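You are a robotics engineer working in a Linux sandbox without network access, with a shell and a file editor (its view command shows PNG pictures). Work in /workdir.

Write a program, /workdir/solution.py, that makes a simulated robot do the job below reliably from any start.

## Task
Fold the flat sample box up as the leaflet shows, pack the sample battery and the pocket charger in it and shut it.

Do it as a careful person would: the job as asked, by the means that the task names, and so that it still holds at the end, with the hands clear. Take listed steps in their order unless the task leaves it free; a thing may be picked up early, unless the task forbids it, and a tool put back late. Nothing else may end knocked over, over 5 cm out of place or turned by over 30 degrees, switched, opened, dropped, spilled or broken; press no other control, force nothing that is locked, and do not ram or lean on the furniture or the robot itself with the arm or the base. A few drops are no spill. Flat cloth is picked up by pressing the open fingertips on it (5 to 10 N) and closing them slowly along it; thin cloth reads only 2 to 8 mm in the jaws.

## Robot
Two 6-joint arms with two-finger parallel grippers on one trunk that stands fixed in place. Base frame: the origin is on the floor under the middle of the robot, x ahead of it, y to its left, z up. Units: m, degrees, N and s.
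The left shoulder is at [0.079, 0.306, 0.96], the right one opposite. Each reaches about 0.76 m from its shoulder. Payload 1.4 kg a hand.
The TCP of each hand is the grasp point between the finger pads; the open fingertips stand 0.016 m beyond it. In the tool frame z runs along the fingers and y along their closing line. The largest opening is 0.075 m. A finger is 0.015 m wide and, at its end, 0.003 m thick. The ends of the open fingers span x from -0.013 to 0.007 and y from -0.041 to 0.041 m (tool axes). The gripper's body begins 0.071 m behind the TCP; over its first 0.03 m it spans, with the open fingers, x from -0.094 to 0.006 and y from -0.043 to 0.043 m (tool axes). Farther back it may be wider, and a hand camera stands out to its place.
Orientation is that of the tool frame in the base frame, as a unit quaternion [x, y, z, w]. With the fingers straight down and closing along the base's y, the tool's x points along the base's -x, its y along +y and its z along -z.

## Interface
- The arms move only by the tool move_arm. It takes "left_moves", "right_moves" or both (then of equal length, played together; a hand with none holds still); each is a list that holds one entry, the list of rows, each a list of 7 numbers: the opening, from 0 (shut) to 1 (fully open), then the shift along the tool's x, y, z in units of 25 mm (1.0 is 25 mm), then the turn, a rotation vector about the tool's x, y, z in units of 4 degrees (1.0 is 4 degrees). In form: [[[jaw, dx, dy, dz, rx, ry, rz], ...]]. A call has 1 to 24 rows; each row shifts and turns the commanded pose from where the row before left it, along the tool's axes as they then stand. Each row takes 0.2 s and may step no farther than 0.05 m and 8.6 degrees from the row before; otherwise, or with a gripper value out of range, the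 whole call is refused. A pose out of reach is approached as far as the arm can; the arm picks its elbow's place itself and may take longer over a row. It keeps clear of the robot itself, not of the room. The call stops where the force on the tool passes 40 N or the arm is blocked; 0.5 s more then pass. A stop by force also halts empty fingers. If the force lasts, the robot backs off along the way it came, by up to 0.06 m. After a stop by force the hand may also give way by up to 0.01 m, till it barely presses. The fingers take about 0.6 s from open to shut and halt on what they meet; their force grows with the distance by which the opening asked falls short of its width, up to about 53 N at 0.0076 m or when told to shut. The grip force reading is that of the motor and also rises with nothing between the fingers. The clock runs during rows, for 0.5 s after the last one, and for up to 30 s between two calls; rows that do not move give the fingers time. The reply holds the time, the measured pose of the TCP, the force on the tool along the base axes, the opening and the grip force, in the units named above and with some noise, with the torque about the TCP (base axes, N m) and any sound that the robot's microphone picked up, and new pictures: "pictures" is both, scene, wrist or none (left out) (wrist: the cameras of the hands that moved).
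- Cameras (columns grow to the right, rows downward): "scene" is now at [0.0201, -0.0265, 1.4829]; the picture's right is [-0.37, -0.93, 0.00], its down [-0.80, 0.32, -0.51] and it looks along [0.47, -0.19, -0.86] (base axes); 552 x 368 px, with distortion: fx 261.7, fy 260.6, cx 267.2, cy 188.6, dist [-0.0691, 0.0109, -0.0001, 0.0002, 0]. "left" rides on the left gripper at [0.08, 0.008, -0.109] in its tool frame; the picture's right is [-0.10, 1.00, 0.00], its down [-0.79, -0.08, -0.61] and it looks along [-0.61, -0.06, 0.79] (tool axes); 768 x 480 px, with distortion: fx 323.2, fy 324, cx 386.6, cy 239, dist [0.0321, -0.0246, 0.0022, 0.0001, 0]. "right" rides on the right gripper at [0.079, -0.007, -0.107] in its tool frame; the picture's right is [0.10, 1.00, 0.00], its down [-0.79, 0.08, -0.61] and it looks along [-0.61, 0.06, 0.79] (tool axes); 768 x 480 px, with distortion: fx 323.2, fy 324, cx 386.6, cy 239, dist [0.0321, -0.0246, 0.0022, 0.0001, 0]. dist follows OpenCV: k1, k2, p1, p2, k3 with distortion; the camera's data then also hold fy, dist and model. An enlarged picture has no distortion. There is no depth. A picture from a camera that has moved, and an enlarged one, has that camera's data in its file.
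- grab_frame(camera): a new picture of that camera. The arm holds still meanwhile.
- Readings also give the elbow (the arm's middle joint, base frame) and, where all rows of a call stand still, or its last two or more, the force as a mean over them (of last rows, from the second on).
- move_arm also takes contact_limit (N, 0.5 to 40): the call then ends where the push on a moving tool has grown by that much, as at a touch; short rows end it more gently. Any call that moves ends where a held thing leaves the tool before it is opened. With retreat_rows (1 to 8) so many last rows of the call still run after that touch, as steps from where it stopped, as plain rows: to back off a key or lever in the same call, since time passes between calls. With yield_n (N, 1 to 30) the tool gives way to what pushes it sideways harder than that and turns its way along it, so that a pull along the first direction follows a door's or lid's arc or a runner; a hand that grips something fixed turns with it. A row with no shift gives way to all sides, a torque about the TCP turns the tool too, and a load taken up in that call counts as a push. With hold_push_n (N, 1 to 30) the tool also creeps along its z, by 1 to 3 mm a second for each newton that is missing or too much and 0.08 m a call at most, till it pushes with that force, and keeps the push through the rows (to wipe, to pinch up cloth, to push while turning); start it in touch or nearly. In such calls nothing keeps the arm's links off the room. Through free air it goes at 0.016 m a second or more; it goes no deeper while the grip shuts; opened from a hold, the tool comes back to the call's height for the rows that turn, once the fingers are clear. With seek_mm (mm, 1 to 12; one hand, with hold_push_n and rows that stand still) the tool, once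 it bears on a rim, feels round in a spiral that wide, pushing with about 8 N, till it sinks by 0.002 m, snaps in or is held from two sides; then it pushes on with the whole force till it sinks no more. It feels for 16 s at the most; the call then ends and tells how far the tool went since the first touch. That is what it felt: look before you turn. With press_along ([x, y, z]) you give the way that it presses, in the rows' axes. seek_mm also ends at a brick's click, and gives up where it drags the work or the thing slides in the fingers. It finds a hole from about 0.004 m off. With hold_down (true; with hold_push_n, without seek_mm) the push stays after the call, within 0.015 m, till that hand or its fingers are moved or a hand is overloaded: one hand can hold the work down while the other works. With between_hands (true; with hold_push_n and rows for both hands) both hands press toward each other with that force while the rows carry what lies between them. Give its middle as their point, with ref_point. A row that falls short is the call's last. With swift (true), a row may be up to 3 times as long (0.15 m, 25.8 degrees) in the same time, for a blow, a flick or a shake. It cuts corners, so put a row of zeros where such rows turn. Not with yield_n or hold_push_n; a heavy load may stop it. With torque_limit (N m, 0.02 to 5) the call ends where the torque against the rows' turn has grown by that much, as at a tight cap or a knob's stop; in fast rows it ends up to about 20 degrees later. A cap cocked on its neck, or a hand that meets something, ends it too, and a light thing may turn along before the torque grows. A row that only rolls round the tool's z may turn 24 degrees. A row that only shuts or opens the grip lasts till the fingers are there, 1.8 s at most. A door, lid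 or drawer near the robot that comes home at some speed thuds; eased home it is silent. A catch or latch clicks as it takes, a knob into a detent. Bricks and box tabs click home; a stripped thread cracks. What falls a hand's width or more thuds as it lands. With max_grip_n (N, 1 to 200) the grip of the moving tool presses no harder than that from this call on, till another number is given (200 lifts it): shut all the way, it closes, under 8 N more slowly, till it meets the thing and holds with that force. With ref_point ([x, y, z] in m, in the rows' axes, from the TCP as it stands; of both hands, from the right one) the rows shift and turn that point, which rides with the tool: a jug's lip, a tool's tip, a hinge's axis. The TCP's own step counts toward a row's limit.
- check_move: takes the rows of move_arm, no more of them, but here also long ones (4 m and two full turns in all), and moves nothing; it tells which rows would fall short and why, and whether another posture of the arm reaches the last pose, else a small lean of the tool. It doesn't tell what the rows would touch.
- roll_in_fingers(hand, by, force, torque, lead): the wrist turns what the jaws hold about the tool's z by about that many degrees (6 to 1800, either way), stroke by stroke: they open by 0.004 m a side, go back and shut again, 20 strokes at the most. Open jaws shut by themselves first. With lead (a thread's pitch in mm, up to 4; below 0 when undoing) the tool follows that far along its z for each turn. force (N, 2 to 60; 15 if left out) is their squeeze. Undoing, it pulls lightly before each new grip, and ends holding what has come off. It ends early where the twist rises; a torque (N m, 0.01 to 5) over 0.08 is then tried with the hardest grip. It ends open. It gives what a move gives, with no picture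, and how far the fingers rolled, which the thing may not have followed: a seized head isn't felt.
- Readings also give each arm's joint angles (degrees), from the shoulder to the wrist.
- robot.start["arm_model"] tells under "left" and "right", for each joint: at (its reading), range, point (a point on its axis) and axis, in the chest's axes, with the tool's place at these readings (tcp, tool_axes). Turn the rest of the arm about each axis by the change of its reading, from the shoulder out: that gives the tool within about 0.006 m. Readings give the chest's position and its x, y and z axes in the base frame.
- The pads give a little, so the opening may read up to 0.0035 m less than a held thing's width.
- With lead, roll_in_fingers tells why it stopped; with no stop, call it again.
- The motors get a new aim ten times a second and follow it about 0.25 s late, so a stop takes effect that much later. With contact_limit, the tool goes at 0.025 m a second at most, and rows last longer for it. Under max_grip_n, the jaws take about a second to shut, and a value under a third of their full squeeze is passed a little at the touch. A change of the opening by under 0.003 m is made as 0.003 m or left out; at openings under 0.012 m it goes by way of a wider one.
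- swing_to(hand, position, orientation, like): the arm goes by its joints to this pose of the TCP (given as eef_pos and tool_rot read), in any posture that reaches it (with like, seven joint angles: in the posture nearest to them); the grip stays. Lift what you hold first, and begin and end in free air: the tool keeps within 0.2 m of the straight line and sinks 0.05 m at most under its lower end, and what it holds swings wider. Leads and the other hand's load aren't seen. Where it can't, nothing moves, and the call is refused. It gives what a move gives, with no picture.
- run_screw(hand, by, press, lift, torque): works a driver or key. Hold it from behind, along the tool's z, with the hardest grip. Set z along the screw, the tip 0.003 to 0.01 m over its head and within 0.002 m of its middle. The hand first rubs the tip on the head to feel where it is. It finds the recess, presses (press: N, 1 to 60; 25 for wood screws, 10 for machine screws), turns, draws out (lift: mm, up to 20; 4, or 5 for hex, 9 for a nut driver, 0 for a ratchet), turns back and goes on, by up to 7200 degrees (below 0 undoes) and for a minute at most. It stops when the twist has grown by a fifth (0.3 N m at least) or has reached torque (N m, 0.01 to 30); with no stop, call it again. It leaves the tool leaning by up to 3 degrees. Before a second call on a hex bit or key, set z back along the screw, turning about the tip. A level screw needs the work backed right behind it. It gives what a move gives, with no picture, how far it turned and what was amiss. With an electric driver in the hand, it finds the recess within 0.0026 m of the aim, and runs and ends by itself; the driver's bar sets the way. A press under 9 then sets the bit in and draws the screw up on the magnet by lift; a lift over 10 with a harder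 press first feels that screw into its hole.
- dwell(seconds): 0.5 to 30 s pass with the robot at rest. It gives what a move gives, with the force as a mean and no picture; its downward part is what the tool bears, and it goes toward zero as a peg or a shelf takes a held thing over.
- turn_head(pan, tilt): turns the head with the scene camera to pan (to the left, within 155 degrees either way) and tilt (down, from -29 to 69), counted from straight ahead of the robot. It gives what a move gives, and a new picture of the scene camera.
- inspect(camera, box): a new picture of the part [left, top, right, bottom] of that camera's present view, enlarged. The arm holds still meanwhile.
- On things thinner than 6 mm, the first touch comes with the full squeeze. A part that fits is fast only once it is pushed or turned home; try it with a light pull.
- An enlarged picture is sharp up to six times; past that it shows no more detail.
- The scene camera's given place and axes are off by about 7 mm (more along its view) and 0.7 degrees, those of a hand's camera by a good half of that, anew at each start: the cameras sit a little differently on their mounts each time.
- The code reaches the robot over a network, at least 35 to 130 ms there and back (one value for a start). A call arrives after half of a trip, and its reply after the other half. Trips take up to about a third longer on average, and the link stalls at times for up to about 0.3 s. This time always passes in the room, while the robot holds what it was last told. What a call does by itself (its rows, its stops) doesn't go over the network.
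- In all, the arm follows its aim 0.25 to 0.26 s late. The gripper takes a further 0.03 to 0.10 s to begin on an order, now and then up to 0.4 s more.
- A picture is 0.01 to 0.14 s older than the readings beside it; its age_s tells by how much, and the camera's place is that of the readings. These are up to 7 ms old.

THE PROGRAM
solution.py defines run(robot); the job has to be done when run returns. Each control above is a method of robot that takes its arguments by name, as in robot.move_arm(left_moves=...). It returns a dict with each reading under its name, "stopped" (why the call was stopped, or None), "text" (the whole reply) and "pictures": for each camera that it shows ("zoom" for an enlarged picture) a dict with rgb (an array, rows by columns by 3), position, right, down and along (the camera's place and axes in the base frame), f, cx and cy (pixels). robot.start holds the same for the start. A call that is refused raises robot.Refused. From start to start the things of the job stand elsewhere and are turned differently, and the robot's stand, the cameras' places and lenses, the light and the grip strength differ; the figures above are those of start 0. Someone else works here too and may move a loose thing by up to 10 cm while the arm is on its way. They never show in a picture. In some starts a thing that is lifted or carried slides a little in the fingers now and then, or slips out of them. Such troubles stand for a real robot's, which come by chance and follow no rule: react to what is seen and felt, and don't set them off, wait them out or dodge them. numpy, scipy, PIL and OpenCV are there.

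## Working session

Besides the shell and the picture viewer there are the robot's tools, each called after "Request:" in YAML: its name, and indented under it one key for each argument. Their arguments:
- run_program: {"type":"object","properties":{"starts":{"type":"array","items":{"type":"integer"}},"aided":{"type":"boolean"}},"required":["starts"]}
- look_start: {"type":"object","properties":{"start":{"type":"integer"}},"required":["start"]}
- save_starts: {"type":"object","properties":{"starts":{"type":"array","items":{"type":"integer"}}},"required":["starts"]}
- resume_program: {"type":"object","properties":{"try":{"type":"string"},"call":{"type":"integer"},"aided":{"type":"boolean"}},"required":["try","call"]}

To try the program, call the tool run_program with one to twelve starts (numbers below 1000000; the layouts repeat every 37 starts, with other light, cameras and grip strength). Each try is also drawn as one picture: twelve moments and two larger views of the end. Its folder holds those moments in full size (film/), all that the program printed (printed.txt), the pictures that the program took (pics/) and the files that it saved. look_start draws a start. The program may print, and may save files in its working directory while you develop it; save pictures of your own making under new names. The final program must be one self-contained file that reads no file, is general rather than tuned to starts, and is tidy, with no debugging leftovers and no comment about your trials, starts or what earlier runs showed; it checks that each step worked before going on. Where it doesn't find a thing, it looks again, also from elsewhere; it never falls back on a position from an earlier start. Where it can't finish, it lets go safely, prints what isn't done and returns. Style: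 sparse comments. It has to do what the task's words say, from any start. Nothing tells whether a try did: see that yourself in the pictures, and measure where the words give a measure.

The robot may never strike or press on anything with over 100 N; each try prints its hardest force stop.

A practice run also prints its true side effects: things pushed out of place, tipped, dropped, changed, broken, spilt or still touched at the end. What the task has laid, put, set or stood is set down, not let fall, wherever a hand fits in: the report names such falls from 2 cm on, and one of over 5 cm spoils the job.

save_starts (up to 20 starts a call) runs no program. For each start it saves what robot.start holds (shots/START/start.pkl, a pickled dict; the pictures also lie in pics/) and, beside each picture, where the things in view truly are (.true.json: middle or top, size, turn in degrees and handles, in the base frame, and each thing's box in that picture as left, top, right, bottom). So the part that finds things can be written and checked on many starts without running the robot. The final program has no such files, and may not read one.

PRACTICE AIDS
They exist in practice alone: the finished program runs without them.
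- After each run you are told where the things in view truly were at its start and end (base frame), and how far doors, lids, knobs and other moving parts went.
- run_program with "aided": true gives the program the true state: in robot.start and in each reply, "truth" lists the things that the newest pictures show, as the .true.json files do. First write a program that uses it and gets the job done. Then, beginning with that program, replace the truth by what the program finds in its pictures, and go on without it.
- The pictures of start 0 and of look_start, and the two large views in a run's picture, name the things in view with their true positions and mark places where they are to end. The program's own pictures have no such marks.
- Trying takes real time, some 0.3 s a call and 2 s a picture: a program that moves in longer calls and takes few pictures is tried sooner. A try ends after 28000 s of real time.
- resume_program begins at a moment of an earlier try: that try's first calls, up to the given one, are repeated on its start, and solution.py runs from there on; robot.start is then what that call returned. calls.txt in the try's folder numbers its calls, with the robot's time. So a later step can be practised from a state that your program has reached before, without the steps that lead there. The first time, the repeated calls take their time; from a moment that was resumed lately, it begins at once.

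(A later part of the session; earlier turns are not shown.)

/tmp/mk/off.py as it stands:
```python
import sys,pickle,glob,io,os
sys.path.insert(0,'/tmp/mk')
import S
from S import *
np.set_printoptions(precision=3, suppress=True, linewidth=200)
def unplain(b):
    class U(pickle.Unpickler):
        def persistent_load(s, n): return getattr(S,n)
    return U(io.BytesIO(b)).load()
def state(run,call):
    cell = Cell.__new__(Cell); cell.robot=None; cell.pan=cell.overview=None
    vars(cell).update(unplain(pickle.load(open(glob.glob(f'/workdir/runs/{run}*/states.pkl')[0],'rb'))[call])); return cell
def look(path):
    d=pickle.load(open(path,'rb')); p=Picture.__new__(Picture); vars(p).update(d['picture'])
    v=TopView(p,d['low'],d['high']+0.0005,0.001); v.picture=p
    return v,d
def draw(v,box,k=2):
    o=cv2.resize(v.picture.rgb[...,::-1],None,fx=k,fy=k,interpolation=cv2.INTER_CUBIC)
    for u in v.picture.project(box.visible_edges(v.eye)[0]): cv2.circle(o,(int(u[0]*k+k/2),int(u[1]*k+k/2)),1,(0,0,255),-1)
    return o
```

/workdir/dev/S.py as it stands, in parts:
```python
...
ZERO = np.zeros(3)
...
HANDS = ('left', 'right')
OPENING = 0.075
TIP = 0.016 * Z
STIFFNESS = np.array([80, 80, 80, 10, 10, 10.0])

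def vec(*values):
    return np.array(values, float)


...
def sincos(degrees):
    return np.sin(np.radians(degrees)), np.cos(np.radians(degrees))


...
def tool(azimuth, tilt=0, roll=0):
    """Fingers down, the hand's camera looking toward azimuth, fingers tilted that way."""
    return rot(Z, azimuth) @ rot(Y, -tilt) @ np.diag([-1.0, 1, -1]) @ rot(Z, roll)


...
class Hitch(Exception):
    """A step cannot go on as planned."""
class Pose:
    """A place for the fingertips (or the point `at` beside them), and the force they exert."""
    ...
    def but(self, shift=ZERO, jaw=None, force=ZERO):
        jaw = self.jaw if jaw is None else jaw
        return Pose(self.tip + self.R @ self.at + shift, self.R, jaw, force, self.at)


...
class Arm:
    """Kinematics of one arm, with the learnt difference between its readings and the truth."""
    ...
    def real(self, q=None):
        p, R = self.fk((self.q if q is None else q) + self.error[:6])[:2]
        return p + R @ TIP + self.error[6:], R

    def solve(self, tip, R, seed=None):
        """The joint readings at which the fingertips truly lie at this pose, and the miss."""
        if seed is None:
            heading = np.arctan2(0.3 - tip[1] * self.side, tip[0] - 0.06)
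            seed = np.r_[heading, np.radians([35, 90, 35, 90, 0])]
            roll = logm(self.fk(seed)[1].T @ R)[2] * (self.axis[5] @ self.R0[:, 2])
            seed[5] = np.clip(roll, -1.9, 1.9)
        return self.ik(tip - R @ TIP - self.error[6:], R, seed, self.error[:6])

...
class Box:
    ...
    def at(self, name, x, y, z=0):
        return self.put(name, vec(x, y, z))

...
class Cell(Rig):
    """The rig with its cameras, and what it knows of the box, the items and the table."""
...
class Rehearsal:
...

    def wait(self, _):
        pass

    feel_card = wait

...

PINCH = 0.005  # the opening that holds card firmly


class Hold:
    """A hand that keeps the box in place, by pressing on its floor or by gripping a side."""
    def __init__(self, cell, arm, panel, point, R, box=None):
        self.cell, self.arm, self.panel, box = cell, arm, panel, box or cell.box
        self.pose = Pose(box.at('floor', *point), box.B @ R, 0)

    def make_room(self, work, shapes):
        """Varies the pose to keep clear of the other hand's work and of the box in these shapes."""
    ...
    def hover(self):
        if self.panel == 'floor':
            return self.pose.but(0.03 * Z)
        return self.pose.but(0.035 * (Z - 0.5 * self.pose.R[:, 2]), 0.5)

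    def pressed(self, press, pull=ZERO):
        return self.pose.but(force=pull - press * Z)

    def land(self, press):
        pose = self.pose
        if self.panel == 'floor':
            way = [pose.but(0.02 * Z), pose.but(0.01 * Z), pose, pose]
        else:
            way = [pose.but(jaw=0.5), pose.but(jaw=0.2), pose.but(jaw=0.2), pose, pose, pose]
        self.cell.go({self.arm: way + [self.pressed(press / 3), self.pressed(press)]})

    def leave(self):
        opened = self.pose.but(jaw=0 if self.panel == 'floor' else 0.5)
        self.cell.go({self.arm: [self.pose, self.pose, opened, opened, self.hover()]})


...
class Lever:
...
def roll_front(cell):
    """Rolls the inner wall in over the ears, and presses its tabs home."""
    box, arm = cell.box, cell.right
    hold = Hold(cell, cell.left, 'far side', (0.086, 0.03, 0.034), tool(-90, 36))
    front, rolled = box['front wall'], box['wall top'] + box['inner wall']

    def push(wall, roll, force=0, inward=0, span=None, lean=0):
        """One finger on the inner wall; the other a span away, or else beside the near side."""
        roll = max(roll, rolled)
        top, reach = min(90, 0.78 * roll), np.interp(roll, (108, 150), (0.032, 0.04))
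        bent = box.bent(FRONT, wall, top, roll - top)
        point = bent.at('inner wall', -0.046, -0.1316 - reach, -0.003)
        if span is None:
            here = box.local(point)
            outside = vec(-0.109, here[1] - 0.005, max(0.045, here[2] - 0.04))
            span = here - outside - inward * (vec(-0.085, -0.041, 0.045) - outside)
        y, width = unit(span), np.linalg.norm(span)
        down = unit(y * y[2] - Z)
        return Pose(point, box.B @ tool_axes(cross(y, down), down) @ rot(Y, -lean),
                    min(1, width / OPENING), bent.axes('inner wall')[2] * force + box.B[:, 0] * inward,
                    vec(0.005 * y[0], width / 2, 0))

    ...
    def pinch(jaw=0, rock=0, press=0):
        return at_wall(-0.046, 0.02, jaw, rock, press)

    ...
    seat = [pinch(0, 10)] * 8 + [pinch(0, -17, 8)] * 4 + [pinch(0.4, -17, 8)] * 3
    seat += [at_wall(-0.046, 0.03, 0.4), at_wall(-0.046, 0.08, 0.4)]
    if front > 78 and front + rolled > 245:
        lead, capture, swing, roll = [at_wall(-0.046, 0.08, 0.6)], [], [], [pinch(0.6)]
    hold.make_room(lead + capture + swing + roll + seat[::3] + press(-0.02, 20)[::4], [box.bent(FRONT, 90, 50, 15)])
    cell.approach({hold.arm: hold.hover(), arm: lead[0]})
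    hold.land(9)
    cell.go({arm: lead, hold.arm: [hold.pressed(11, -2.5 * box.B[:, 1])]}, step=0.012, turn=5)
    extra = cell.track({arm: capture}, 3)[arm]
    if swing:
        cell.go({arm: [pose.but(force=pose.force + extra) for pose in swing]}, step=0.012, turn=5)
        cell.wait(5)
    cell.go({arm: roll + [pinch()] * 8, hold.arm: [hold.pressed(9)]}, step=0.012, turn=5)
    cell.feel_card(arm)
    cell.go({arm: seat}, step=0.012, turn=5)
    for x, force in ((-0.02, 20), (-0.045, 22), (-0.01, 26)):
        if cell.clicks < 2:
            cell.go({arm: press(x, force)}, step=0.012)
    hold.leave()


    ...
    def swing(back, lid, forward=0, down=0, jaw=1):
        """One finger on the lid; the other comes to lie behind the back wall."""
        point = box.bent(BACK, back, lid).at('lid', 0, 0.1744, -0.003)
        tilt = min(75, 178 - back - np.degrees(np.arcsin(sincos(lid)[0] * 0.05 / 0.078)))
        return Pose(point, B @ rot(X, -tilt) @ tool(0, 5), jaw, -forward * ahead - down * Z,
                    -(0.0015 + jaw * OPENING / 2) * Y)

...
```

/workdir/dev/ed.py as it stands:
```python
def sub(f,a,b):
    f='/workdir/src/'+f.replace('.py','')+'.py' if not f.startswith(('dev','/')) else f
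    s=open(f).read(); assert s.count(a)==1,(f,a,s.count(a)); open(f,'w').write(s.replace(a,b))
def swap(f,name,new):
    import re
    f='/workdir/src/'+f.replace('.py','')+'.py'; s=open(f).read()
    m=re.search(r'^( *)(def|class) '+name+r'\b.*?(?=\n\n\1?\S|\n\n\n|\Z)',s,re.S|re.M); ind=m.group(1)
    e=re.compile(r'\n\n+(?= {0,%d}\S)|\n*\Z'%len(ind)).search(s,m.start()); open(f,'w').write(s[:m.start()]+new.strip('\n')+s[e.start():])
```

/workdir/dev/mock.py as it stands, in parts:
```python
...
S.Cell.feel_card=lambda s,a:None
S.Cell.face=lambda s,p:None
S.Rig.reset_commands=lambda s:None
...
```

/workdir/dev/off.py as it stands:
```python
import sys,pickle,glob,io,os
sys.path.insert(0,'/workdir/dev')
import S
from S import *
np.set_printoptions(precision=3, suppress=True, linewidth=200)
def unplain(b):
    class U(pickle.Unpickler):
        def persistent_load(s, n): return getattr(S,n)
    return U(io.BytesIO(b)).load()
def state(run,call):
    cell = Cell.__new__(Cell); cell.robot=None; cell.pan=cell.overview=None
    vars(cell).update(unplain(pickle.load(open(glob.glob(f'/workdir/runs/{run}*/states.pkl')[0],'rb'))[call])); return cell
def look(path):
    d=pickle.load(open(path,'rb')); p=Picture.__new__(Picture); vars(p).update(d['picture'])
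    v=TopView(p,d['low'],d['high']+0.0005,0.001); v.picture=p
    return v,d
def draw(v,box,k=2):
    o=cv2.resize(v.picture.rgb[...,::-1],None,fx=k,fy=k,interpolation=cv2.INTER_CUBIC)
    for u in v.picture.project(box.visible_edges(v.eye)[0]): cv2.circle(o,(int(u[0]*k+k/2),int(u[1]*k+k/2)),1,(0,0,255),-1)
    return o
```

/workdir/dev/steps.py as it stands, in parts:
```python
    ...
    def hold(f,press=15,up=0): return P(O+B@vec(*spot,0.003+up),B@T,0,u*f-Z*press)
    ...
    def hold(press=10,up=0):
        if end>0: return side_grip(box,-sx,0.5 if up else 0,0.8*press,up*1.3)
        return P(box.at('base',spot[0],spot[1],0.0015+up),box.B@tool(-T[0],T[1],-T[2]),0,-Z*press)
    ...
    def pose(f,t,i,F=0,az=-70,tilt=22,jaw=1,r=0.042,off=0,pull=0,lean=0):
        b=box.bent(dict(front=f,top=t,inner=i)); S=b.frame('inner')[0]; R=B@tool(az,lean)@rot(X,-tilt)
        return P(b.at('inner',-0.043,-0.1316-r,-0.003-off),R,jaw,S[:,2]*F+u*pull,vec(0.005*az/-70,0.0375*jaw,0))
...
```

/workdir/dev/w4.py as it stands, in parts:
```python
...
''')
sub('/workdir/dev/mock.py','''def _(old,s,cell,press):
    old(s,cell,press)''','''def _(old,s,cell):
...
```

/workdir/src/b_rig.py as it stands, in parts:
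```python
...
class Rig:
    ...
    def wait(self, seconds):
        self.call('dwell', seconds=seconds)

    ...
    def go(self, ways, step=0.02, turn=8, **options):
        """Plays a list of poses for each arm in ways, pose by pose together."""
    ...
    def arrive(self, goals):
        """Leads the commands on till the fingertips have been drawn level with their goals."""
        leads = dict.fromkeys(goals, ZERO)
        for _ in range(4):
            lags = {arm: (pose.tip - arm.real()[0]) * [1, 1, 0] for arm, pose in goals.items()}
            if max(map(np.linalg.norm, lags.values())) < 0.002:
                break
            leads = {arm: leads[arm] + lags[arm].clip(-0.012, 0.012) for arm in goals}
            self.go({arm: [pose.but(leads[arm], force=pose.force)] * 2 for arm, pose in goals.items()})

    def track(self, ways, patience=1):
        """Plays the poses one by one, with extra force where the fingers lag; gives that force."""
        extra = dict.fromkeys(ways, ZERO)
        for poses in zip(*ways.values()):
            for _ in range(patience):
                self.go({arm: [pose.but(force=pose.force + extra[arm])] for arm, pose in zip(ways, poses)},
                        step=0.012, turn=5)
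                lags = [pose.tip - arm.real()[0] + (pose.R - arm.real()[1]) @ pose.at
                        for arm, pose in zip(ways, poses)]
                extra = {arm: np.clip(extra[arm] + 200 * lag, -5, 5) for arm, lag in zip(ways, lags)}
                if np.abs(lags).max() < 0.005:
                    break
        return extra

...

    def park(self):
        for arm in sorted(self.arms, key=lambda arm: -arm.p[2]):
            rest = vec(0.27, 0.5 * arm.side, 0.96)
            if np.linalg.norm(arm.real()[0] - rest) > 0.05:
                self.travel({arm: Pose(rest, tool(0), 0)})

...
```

```bash
cd /workdir; dev/tr 064 | cut -c1-140; cat /tmp/m1.txt | cut -c1-170
```

```text
[237 0s] ===== the inner wall
[249 597s] see 14 S+~75 S-~76 FE+~92 FE-=90(est 95) fr~50 top=1 in=1 1s
257 #2 R[-41 -140 69]d[-1 -4 -1]F[1 0 -2]w67.7| 14 S+=90 S-=79 FE+=89 FE-=90 fr=55
259 #3 R[-38 -104 93]d[2 1 4]F[2 1 -2]w74.5| 14 S+=90 S-=79 FE+=89 FE-=90 fr=73 top=2 in=2
261 #1 R[-42 -62 96]d[-3 -1 -1]F[4 3 -5]w74.5 | 14 S+=90 S-=79 FE+=90 FE-=91 fr=90 top=8 in=6
263 #1 R[-41 -56 96]d[-1 -2 1]F[6 5 -7]w74.5 | 14 S+=90 S-=79 FE+=90 FE-=92 fr=90 top=12 in=10
265 #1 R[-40 -52 93]d[-1 -3 1]F[6 5 -7]w74.5 | 14 S+=90 S-=79 FE+=92 FE-=93 fr=91 top=18 in=13
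267 #1 R[-40 -43 90]d[-1 0 3]F[6 5 -9]w74.5 | 14 S+=90 S-=79 FE+=93 FE-=95 fr=91 top=31 in=13
269 #1 R[-41 -39 84]d[-2 0 1]F[5 4 -9]w74.5 | 14 S+=90 S-=79 FE+=93 FE-=96 fr=91 top=41 in=14
271 #1 R[-41 -37 82]d[-2 0 1]F[6 4 -9]w62.6 | 14 S+=90 S-=79 FE+=93 FE-=97 fr=91 top=42 in=16
273 #1 R[-42 -37 79]d[-3 0 -2]F[5 3 -6]w53.6 | 14 S+=90 S-=89 FE+=92 FE-=93 fr=90 top=47 in=16
275 #1 R[-42 -38 80]d[-3 -1 -2]F[6 3 -6]w54.0 | 14 S+=90 S-=89 FE+=92 FE-=92 fr=90 top=48 in=16
277 #1 R[-41 -35 74]d[-2 -1 -2]F[4 3 -5]w50.8 | 14 S+=90 S-=92 FE+=92 FE-=92 fr=90 top=56 in=16
279 #1 R[-41 -33 68]d[-2 -2 -1]F[6 3 -7]w46.8 | 14 S+=90 S-=92 FE+=92 FE-=92 fr=90 top=65 in=16
281 #1 R[-42 -32 61]d[-2 -2 1]F[6 2 -8]w43.9 | 14 S+=90 S-=92 FE+=90 FE-=92 fr=90 top=69 in=23
283 #1 R[-41 -33 58]d[-1 -3 6]F[6 2 -10]w41.0 | 14 S+=91 S-=92 FE+=90 FE-=90 fr=90 top=70 in=30
285 #1 R[-41 -31 57]d[-1 -1 5]F[7 2 -11]w41.0 | 14 S+=91 S-=92 FE+=90 FE-=90 fr=90 top=71 in=30
287 #1 R[-41 -32 57]d[-1 -2 5]F[7 3 -12]w41.0 | 14 S+=91 S-=92 FE+=90 FE-=90 fr=90 top=72 in=31
289 #2 R[-16 -24 49]d[24 5 -3]F[1 0 -4]w74.2 | 14 S+=91 S-=89 FE+=90 FE-=89 fr=87 top=87 in=25
291 #4 R[-78 -35 34]d[-23 -12 -17]F[5 1 -1]w74.2 | 17 S+=92 S-=73 FE+=89 FE-=88 fr=42 top=64 in=13
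294 #2 R[-68 -63 17]d[-14 -28 -8]F[1 0 -2]w68.0| 16 S+=92 S-=70 FE+=89 FE-=88 fr=41 top=46 in=13
296 #4 R[-66 -67 40]d[-8 -6 20]F[5 1 -17]w5.4| 16 S+=92 S-=41 FE+=90 FE-=90 fr=90 top=-7 in=12
298 #6 R[-67 -68 40]d[-8 -6 20]F[5 1 -16]w5.4| 16 S+=92 S-=41 FE+=90 FE-=90 fr=90 top=-7 in=12
300 #8 R[-67 -68 40]d[-8 -6 20]F[5 1 -16]w5.4| 16 S+=92 S-=41 FE+=90 FE-=90 fr=90 top=-7 in=12
302 #10 R[-67 -68 40]d[-8 -6 20]F[5 1 -16]w5.4| 16 S+=92 S-=41 FE+=90 FE-=90 fr=90 top=-7 in=12
304 #11 R[-67 -67 40]d[-8 -6 20]F[5 1 -16]w5.4| 16 S+=92 S-=41 FE+=90 FE-=90 fr=90 top=-7 in=12
306 #2 R[-66 -71 40]d[-8 -10 20]F[6 6 -19]w6.8 | 16 S+=92 S-=41 FE+=90 FE-=86 fr=85 top=-6 in=9
308 #4 R[-66 -71 40]d[-8 -10 20]F[6 6 -19]w6.8 | 16 S+=92 S-=41 FE+=90 FE-=86 fr=85 top=-6 in=9
310 #6 R[-66 -71 40]d[-8 -10 20]F[6 6 -19]w6.8 | 16 S+=92 S-=41 FE+=90 FE-=86 fr=85 top=-6 in=9
312 #8 R[-66 -71 40]d[-8 -10 20]F[6 6 -19]w6.8 | 16 S+=92 S-=41 FE+=90 FE-=86 fr=85 top=-6 in=9
314 #10 R[-67 -68 39]d[-9 -7 19]F[4 -3 -20]w11.9 | 16 S+=92 S-=41 FE+=90 FE-=94 fr=90 top=11
316 #12 R[-67 -68 39]d[-9 -7 19]F[4 -3 -20]w11.9 | 16 S+=92 S-=41 FE+=90 FE-=94 fr=90 top=11
318 #14 R[-66 -80 33]d[-8 -19 13]F[2 1 -15]w29.9 | 16 S+=92 S-=58 FE+=90 FE-=79 fr=71 top=30 in=7
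320 #16 R[-64 -81 35]d[-6 -20 5]F[1 4 -5]w29.9 | 16 S+=92 S-=61 FE+=90 FE-=76 fr=65 top=19 in=8
322 #17 R[-62 -72 77]d[-4 -11 -3]F[0 1 2]w29.5 | 16 S+=92 S-=61 FE+=90 FE-=80 fr=71 top=16 in=9
324 #2 R[-61 -78 80]d[-29 -14 0]F[3 2 -3]w2.2 | 16 TILT1 S+=92 S-=61 FE+=90 FE-=86 fr=82 top=6 in=6
326 #4 R[-62 -81 76]d[-29 -17 16]F[5 3 -14]w2.2 | 16 S+=92 S-=61 FE+=90 FE-=86 fr=78 top=11 in=6
328 #6 R[-64 -114 50]d[-34 -47 -10]F[1 7 -10]w2.2 | 15 S+=92 S-=61 FE+=90 FE-=86 fr=30 top=55 in=15
330 #8 R[-66 -121 32]d[-38 -50 -28]F[-2 7 -6]w2.2 | 14 S+=92 S-=61 FE+=90 FE-=86 fr=12 top=70 in=19
332 #10 R[-66 -121 32]d[-38 -50 -28]F[-2 7 -6]w2.2 | 14 S+=92 S-=61 FE+=90 FE-=86 fr=12 top=70 in=19
334 #12 R[-62 -97 71]d[-34 -26 -9]F[3 4 1]w2.2 | 14 S+=92 S-=61 FE+=90 FE-=86 fr=58 top=28 in=9
336 #2 R[-63 -88 75]d[-9 -18 -5]F[1 3 1]w2.2 | 14 S+=92 S-=61 FE+=90 FE-=86 fr=68 top=18 in=7
338 #4 R[-62 -96 70]d[-9 -26 10]F[3 4 -9]w2.2 | 14 S+=92 S-=61 FE+=90 FE-=86 fr=59 top=29 in=7
340 #6 R[-62 -114 51]d[-11 -43 -9]F[-1 6 -9]w2.2 | 13 S+=92 S-=61 FE+=90 FE-=86 fr=33 top=54 in=12
342 #8 R[-65 -122 36]d[-16 -47 -24]F[-4 6 -7]w2.2 | 12 S+=92 S-=61 FE+=90 FE-=86 fr=16 top=68 in=17
344 #10 R[-65 -122 36]d[-16 -47 -24]F[-4 7 -7]w2.2 | 12 S+=92 S-=61 FE+=90 FE-=86 fr=16 top=68 in=17
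346 #12 R[-62 -91 74]d[-11 -19 -6]F[0 3 2]w2.2 | 13 S+=92 S-=61 FE+=90 FE-=86 fr=66 top=21 in=7
348 #2 R[-60 -86 79]d[-39 -19 -1]F[4 3 -4]w2.2 | 16 TILT1 S+=92 S-=61 FE+=90 FE-=86 fr=71 top=19 in=5
350 #4 R[-62 -98 68]d[-41 -28 8]F[5 4 -10]w2.2 | 15 S+=92 S-=61 FE+=90 FE-=86 fr=56 top=34 in=7
352 #6 R[-64 -120 37]d[-44 -48 -23]F[0 7 -7]w2.2 | 14 S+=92 S-=61 FE+=90 FE-=86 fr=17 top=68 in=16
354 #8 R[-67 -123 20]d[-48 -49 -40]F[-2 6 -7]w2.2 | 14 S+=92 S-=61 FE+=90 FE-=86 top=81 in=20
356 #10 R[-67 -123 21]d[-48 -49 -39]F[-2 6 -7]w2.2 | 14 S+=92 S-=61 FE+=90 FE-=86 top=81 in=20
358 #12 R[-63 -100 69]d[-42 -28 -11]F[4 4 1]w2.2 | 15 S+=92 S-=61 FE+=90 FE-=86 fr=54 top=35 in=7
[360 692s] STOPPED stopped in row 13 (right hand): the arm was blocked; the commanded pose is now the measured one | t: 692.3 left_eef_pos: 
[360 692s] HITCH ('stopped in row 13 (right hand): the arm was blocked; the commanded pose is now the measured one',) go:335 < travel:417 < 
[373 709s] see 16 TILT5 S+=75 S-=62(est 49) FE+=88 FE-=86 fr~10 top~22 in~15 bk=-2 lid=6(est 0) 9s
[373 709s] ===== the front wall
23: box [0.363 0.188 3.776] edge 0.216 foot 0.61 moves 10 slides 2 t 953 cpu 84 ok
      !! travel<slide_item<pack {('leaflet', 'right'): -6, ('things', 'right'): -7} box [ 0.469 -0.049 10.119]
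      !! draw<slide_item<pack {('leaflet', 'right'): -14} box [ 0.469 -0.049 10.119]
      !! draw<slide_item<pack {('leaflet', 'right'): -9} box [ 0.469 -0.049 10.119]
17: box [ 0.475 -0.108 -2.   ] edge 0.314 foot 0.75 moves 7 slides 2 t 935 cpu 65 ok
0: box [ 0.532 -0.199 30.   ] edge 0.304 foot 0.73 moves 7 slides 2 t 939 cpu 68 ok
9: box [ 0.43  -0.001 57.   ] edge 0.268 foot 0.74 moves 9 slides 1 t 920 cpu 75 ok
11: box [ 0.477 -0.061 -6.   ] edge 0.346 foot 0.72 moves 11 slides 2 t 961 cpu 100 ok
18: box [ 0.35  -0.115 14.   ] edge 0.202 foot 0.60 moves 8 slides 2 t 971 cpu 71 ok
1: box [ 0.511 -0.093 -5.   ] edge 0.312 foot 0.77 moves 10 slides 2 t 996 cpu 87 ok
36: box [ 0.425  0.086 -4.589] edge 0.260 foot 0.70 moves 10 slides 1 t 947 cpu 84 ok
37: box [ 0.522 -0.012 40.179] edge 0.314 foot 0.75 moves 9 slides 1 t 959 cpu 72 ok
38: box [  0.373  -0.153 -13.3  ] edge 0.202 foot 0.60 moves 14 slides 3 t 1081 cpu 103 ok
39: box [ 0.512 -0.141 -6.333] edge 0.260 foot 0.72 moves 8 slides 0 t 946 cpu 67 ok
```

```bash
cd /workdir/dev; cat > w6.py <<'E'
from ed import *
swap('b_rig','track','''
    def track(self, ways, patience=1, ignored=ZERO):
        """Plays the poses one by one, with extra force where the fingers lag; gives that force."""
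        extra = dict.fromkeys(ways, ZERO)
        for poses in zip(*ways.values()):
            goals = dict(zip(ways, poses))
            for _ in range(patience):
                self.go({arm: [pose.but(force=pose.force + extra[arm])] for arm, pose in goals.items()},
                        step=0.012, turn=5)
                lags = [lag - (lag @ ignored) * ignored for lag in map(Arm.lag, ways, poses)]
                extra = {arm: np.clip(extra[arm] + 200 * lag, -5, 5) for arm, lag in zip(ways, lags)}
                if np.abs(lags).max() < 0.005:
                    break
        return extra

    def expect(self, arm, pose):
        if np.linalg.norm(arm.lag(pose)) > 0.016:
            raise Hitch('the fingers are off their mark')
''')
sub('b_rig','(pose.tip - arm.real()[0]) * [1, 1, 0]','arm.lag(pose) * [1, 1, 0]')
sub('a_arm','''    def solve(self''','''    def lag(self, pose):
        tip, R = self.real()
        return pose.tip - tip + (pose.R - R) @ pose.at

    def solve(self''')
sub('b_rig','''    def park(self):
''','''    def park(self):
        if any(arm.jaw <= PINCH and arm.width > 0.001 for arm in self.arms):
            raise Hitch('something is caught between the fingers')
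''')
sub('b_rig','Pose(rest, tool(0), 0)','Pose(rest, tool(0))')
sub('f_folds','''PINCH = 0.005  # the opening that holds card firmly


''','')
sub('a_arm','''OPENING = 0.075
''','''OPENING = 0.075
PINCH = 0.005  # the share of it that holds card firmly
''')
sub('e_cell','def track(self, ways, patience=1):','def track(self, ways, *_):')
sub('e_cell','''    def wait(self, _):
        pass

    feel_card = wait''','''    def wait(self, *_):
        pass

    feel_card = expect = wait''')
sub('f_folds','''    extra = cell.track({arm: capture}, 3)[arm]
    if swing:
        cell.go({arm: [pose.but(force=pose.force + extra) for pose in swing]}, step=0.012, turn=5)
        cell.wait(5)
    cell.go({arm: roll + [pinch()] * 8, hold.arm: [hold.pressed(9)]}, step=0.012, turn=5)
    cell.feel_card(arm)
''','''    if capture:
        extra = cell.track({arm: capture}, 3, box.B[:, 0])[arm] * Z / 2
        cell.go({arm: [pose.but(force=pose.force + extra) for pose in swing]}, step=0.012, turn=5)
        cell.expect(arm, swing[-1])
        cell.wait(5)
    cell.go({arm: roll + [pinch()] * 8, hold.arm: [hold.pressed(9)]}, step=0.012, turn=5)
    cell.feel_card(arm)
    cell.expect(arm, pinch())
''')
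sub('f_folds','''    front, rolled = box['front wall'], box['wall top'] + box['inner wall']
''','''    front, rolled = box['front wall'], box['wall top'] + box['inner wall']
    beside = min(-0.109, -0.094 - 0.058 * sincos(max(box['near side'], 55))[1])
''')
sub('f_folds',"bent.at('inner wall', -0.046, -0.1316 - reach, -0.003)","bent.at('inner wall', beside + 0.063, -0.1316 - reach, -0.003)")
sub('f_folds',"vec(-0.109, here[1]","vec(beside, here[1]")
sub('f_folds','''        self.pose = Pose(box.at('floor', *point), box.B @ R, 0)
''','''        self.pose = Pose(box.at('floor', *point), box.B @ R, 0)
        self.wide = 0 if panel == 'floor' else 0.5 if box[panel] > 73 else 0.85
''')
sub('f_folds','self.pose.R[:, 2]), 0.5)','self.pose.R[:, 2]), self.wide)')
sub('f_folds','way = [pose.but(jaw=0.5), pose','way = [pose.but(jaw=self.wide), pose')
sub('f_folds',"self.pose.but(jaw=0 if self.panel == 'floor' else 0.5)","self.pose.but(jaw=self.wide)")
sub('/workdir/dev/mock.py',"S.Cell.face=","S.Cell.expect=lambda s,a,p:None\nS.Cell.face=")
E
python3 w6.py; cd ..; ./build "RESUME=('060_start9',237); Dev.trace=('roll_front',); Dev.shots=2; Dev.stop=lambda step: Dev.n>245"
```

```text
(no output)
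```

Request:
resume_program:
  try: "060_start9"
  call: 237
  aided: true

```text
start 9: the program ran to its end; ended at 669 s after 85 calls; force stops 0; side effects: none; picture: runs/065_start9/film.png
truly, at the start (base frame, m): flat sample box middle [0.43, 0.001, 0.741], turned 123.0 degrees; sample battery middle [0.462, 0.294, 0.748], turned -111.0 degrees; flat sample box inside top [0.429, 0.0, 0.743], turned 123.0 degrees; pocket charger middle [0.545, -0.33, 0.749], turned -55.0 degrees; flat sample box right side middle [0.367, 0.098, 0.741], turned to 0.0 degrees (shut 90.0, open 0.0); flat sample box right back ear middle [0.289, 0.047, 0.741], turned to 0.0 degrees (shut 90.0, open 0.0); flat sample box right front ear middle [0.444, 0.148, 0.741], turned to -0.0 degrees (shut 90.0, open 0.0); flat sample box back wall middle [0.35, -0.051, 0.741], turned to -0.0 degrees (shut 90.0, open 0.0); flat sample box right lid wing middle [0.215, -0.016, 0.741], turned to 0.0 degrees (shut 90.0, open 0.0); flat sample box front wall middle [0.51, 0.053, 0.741], turned to -0.0 degrees (shut 90.0, open 0.0); flat sample box lid middle [0.274, -0.101, 0.741], turned to -0.0 degrees (shut 90.0, open 0.0); flat sample box wall top middle [0.537, 0.071, 0.741], turned to -0.0 degrees (shut 90.0, open 0.0); flat sample box inner wall middle [0.564, 0.088, 0.741], turned to -0.0 degrees (shut 90.0, open 0.0); flat sample box left side middle [0.493, -0.096, 0.741], turned to -0.0 degrees (shut 90.0, open 0.0); flat sample box left back ear middle [0.415, -0.146, 0.741], turned to 0.0 degrees (shut 90.0, open 0.0); flat sample box lid flap middle [0.202, -0.148, 0.741], turned to -0.0 degrees (shut 90.0, open 0.0)
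truly, at the end (base frame, m): flat sample box middle [0.395, 0.045, 0.742], turned 167.0 degrees; sample battery middle [0.48, 0.35, 0.748], turned -110.0 degrees; flat sample box inside top [0.394, 0.044, 0.743], turned 167.0 degrees; pocket charger middle [0.545, -0.33, 0.749], turned -55.0 degrees; flat sample box lid flap middle [0.332, -0.219, 0.742], turned to 0.0 degrees (shut 90.0, open 0.0); flat sample box lid middle [0.352, -0.136, 0.742], turned to -0.0 degrees (shut 90.0, open 0.0); flat sample box right front ear middle [0.353, 0.12, 0.771], turned to 89.6 degrees (shut 90.0, open 0.0); flat sample box right lid wing middle [0.25, -0.115, 0.742], turned to 0.2 degrees (shut 90.0, open 0.0)
truly, parts that move: flat sample box right side turns from 90 (shut) to 0 (open) degrees: 0 at the start, 0 to 91.2 on the way, 88.8 at the end; flat sample box right back ear turns from 90 (shut) to 0 (open) degrees: 0 at the start, -1.3 to 0 on the way, -1.2 at the end; flat sample box right front ear turns from 90 (shut) to 0 (open) degrees: -0 at the start, -0 to 96.8 on the way, 89.6 at the end; flat sample box back wall turns from 90 (shut) to 0 (open) degrees: -0 at the start, -0.9 to 0.4 on the way, 0 at the end; flat sample box right lid wing turns from 90 (shut) to 0 (open) degrees: 0 at the start, 0 to 0.2 on the way, 0.2 at the end; flat sample box front wall turns from 90 (shut) to 0 (open) degrees: -0 at the start, -0 to 90.6 on the way, 89.6 at the end; flat sample box lid turns from 90 (shut) to 0 (open) degrees: -0 at the start, -0 to -0 on the way, -0 at the end; flat sample box wall top turns from 90 (shut) to 0 (open) degrees: -0 at the start, -0 to 97.2 on the way, 80.7 at the end
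END box 0.395 -0.045 13 err(9,-1,-0.5) S+~90 S-~90 FE+~90 FE-=90 fr~90 top~81 in~98 322 calls
```

```bash
cd /workdir; dev/tr 065 | cut -c1-140 | tail -n +9
```

```text
269 #1 R[-43 -40 83]d[-4 -1 0]F[6 6 -10]w74.9 | 13 S+=90 S-=79 FE+=94 FE-=96 fr=91 top=40 in=13
271 #1 R[-43 -39 82]d[-4 0 0]F[8 7 -11]w63.0 | 13 S+=90 S-=79 FE+=94 FE-=97 fr=91 top=41 in=16
273 #1 R[-44 -37 79]d[-6 1 -2]F[6 6 -7]w54.4 | 13 S+=90 S-=87 FE+=94 FE-=93 fr=90 top=46 in=15
275 #1 R[-44 -37 79]d[-5 1 -2]F[6 5 -6]w54.4 | 13 S+=90 S-=87 FE+=93 FE-=93 fr=90 top=47 in=15
277 #1 R[-44 -34 74]d[-6 1 -2]F[5 4 -7]w50.4 | 13 S+=90 S-=90 FE+=93 FE-=93 fr=90 top=56 in=15
279 #1 R[-44 -34 67]d[-6 -2 -1]F[5 4 -9]w47.5 | 13 S+=90 S-=91 FE+=93 FE-=93 fr=90 top=66 in=15
281 #1 R[-44 -32 61]d[-6 -1 0]F[3 2 -8]w44.3 | 13 S+=90 S-=90 FE+=92 FE-=92 fr=90 top=76 in=13
283 #1 R[-45 -33 54]d[-6 -2 2]F[2 1 -7]w41.0 | 13 S+=90 S-=91 FE+=90 FE-=90 fr=90 top=92 in=12
285 #2 R[-37 -36 53]d[1 -4 1]F[0 -1 -6]w74.2 | 13 S+=91 S-=90 FE+=90 FE-=90 fr=87 top=95 in=13
287 #4 R[-36 -38 51]d[3 -7 -1]F[-1 -1 -4]w74.5 | 13 S+=91 S-=90 FE+=90 FE-=90 fr=88 top=97 in=15
290 #2 R[-36 -48 30]d[3 -10 5]F[1 -2 -7]w68.8| 14 S+=90 S-=90 FE+=90 FE-=90 fr=89 top=97 in=54
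292 #4 R[-38 -63 28]d[4 -3 8]F[1 0 -5]w16.2| 15 S+=90 S-=89 FE+=90 FE-=90 fr=90 top=78 in=90
294 #6 R[-38 -63 28]d[4 -4 8]F[1 0 -5]w14.4| 15 S+=90 S-=88 FE+=90 FE-=90 fr=90 top=75 in=94
296 #8 R[-38 -63 28]d[4 -4 8]F[1 0 -5]w14.0| 15 S+=90 S-=88 FE+=90 FE-=91 fr=90 top=74 in=97
298 #10 R[-38 -63 28]d[4 -4 8]F[1 0 -5]w13.0| 15 S+=90 S-=88 FE+=90 FE-=91 fr=90 top=72 in=100
300 #11 R[-39 -65 28]d[3 -5 8]F[1 0 -5]w8.6| 15 S+=90 S-=88 FE+=90 FE-=90 fr=90 top=70 in=110
302 #2 R[-38 -66 28]d[4 -6 8]F[2 4 -7]w10.1 | 15 TILT1 S+=90 S-=88 FE+=90 FE-=90 fr=90 top=65 in=114
304 #4 R[-38 -67 28]d[4 -6 8]F[2 4 -7]w10.1 | 15 TILT1 S+=90 S-=88 FE+=90 FE-=90 fr=90 top=65 in=114
306 #6 R[-38 -66 28]d[4 -6 8]F[2 4 -7]w10.1 | 15 TILT1 S+=90 S-=88 FE+=90 FE-=90 fr=90 top=65 in=114
308 #8 R[-38 -66 28]d[4 -7 8]F[2 4 -7]w10.1 | 15 TILT1 S+=90 S-=88 FE+=90 FE-=90 fr=90 top=65 in=114
[309 653s] heard click, click
310 #10 R[-39 -67 28]d[-1 -2 8]F[2 -3 -12]w13.7 | 13 S+=91 S-=89 FE+=90 FE-=90 fr=90 top=81 in=99
312 #12 R[-39 -67 28]d[-1 -2 8]F[2 -3 -12]w13.7 | 13 S+=91 S-=89 FE+=90 FE-=90 fr=90 top=81 in=99
314 #14 R[-52 -67 10]d[-13 -2 -10]F[1 -1 -3]w29.5 | 13 S+=91 S-=89 FE+=90 FE-=90 fr=90 top=81 in=98
316 #16 R[-41 -69 30]d[-2 -5 0]F[0 1 0]w29.5 | 13 S+=91 S-=89 FE+=90 FE-=90 fr=90 top=81 in=98
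318 #17 R[-41 -69 77]d[-1 -4 -3]F[0 0 1]w29.5 | 13 S+=91 S-=89 FE+=90 FE-=90 fr=90 top=81 in=98
[322 669s] see 13 S+~90 S-~90 FE+~90 FE-=90 fr~90 top~81 in~98 1s
[322 669s] ===== the far back ear
```

```bash
cd /workdir; ls runs | tail -3; tail -n +14 /tmp/m1.txt | cut -c1-170; pgrep -f mock.py; cp -r src dev/src_065; ./build ""
```

```text
063_start9
064_start9
065_start9
39: box [ 0.512 -0.141 -6.333] edge 0.260 foot 0.72 moves 8 slides 0 t 946 cpu 67 ok
40: box [  0.468  -0.085 -12.764] edge 0.304 foot 0.73 moves 10 slides 3 t 998 cpu 90 ok
41: box [ 0.536 -0.023 25.983] edge 0.312 foot 0.77 moves 9 slides 1 t 923 cpu 82 ok
42: box [ 0.433  0.002 36.573] edge 0.222 foot 0.64 moves 7 slides 1 t 944 cpu 79 ok
43: box [ 0.413  0.065 15.922] edge 0.216 foot 0.61 moves 7 slides 1 t 929 cpu 56 ok
44: box [ 0.438  0.181 -1.881] edge 0.256 foot 0.64 moves 9 slides 1 t 921 cpu 72 ok
45: box [ 0.411 -0.101 27.697] edge 0.214 foot 0.63 moves 7 slides 2 t 930 cpu 51 ok
46: box [  0.474  -0.015 -14.37 ] edge 0.250 foot 0.70 moves 10 slides 0 t 909 cpu 79 ok
47: box [ 0.52  -0.199  0.395] edge 0.220 foot 0.70 moves 8 slides 2 t 957 cpu 70 ok
48: box [  0.421  -0.029 -14.334] edge 0.212 foot 0.64 moves 8 slides 1 t 958 cpu 72 ok
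49: box [ 0.52  -0.053 16.181] edge 0.268 foot 0.74 moves 9 slides 2 t 993 cpu 85 ok
50: box [  0.415   0.003 -23.193] edge 0.214 foot 0.66 moves 8 slides 1 t 935 cpu 71 ok
9451
```

```bash
cd /workdir && ls && wc -l src/*.py && cat build && tail -5 /tmp/m1.txt; ls runs | tail -5
```

```text
build
dev
mk
pics
runs
shots
solution.py
src
start0
  253 src/a_arm.py
  211 src/b_rig.py
  167 src/c_box.py
  264 src/d_sight.py
  251 src/e_cell.py
  421 src/f_folds.py
  347 src/g_job.py
 1914 total
#!/bin/bash
# ./build [hook]: solution.py from src/ (+ a practice hook)
cd /workdir; python3 - "$@" <<'P'
import glob,sys
s='\n\n'.join(open(f).read() for f in sorted(glob.glob('src/*.py')))
open('dev/S.py','w').write(s)
if len(sys.argv)>1: s+='\n\n'+open('dev/hook.py').read()+'\n'+sys.argv[1].replace('\\n','\n')+'\n'
open('solution.py','w').write(s)
P
49: box [ 0.52  -0.053 16.181] edge 0.268 foot 0.74 moves 9 slides 2 t 993 cpu 85 ok
50: box [  0.415   0.003 -23.193] edge 0.214 foot 0.66 moves 8 slides 1 t 935 cpu 71 ok
51: box [ 0.525 -0.038 -5.593] edge 0.346 foot 0.72 moves 11 slides 1 t 1016 cpu 115 ok
52: box [  0.449  -0.084 -22.902] edge 0.272 foot 0.68 moves 9 slides 2 t 986 cpu 98 ok
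53: box [ 0.405  0.135 12.786] edge 0.208 foot 0.67 moves 8 slides 2 t 923 cpu 79 ok
061_start17
062_start17
063_start9
064_start9
065_start9
```

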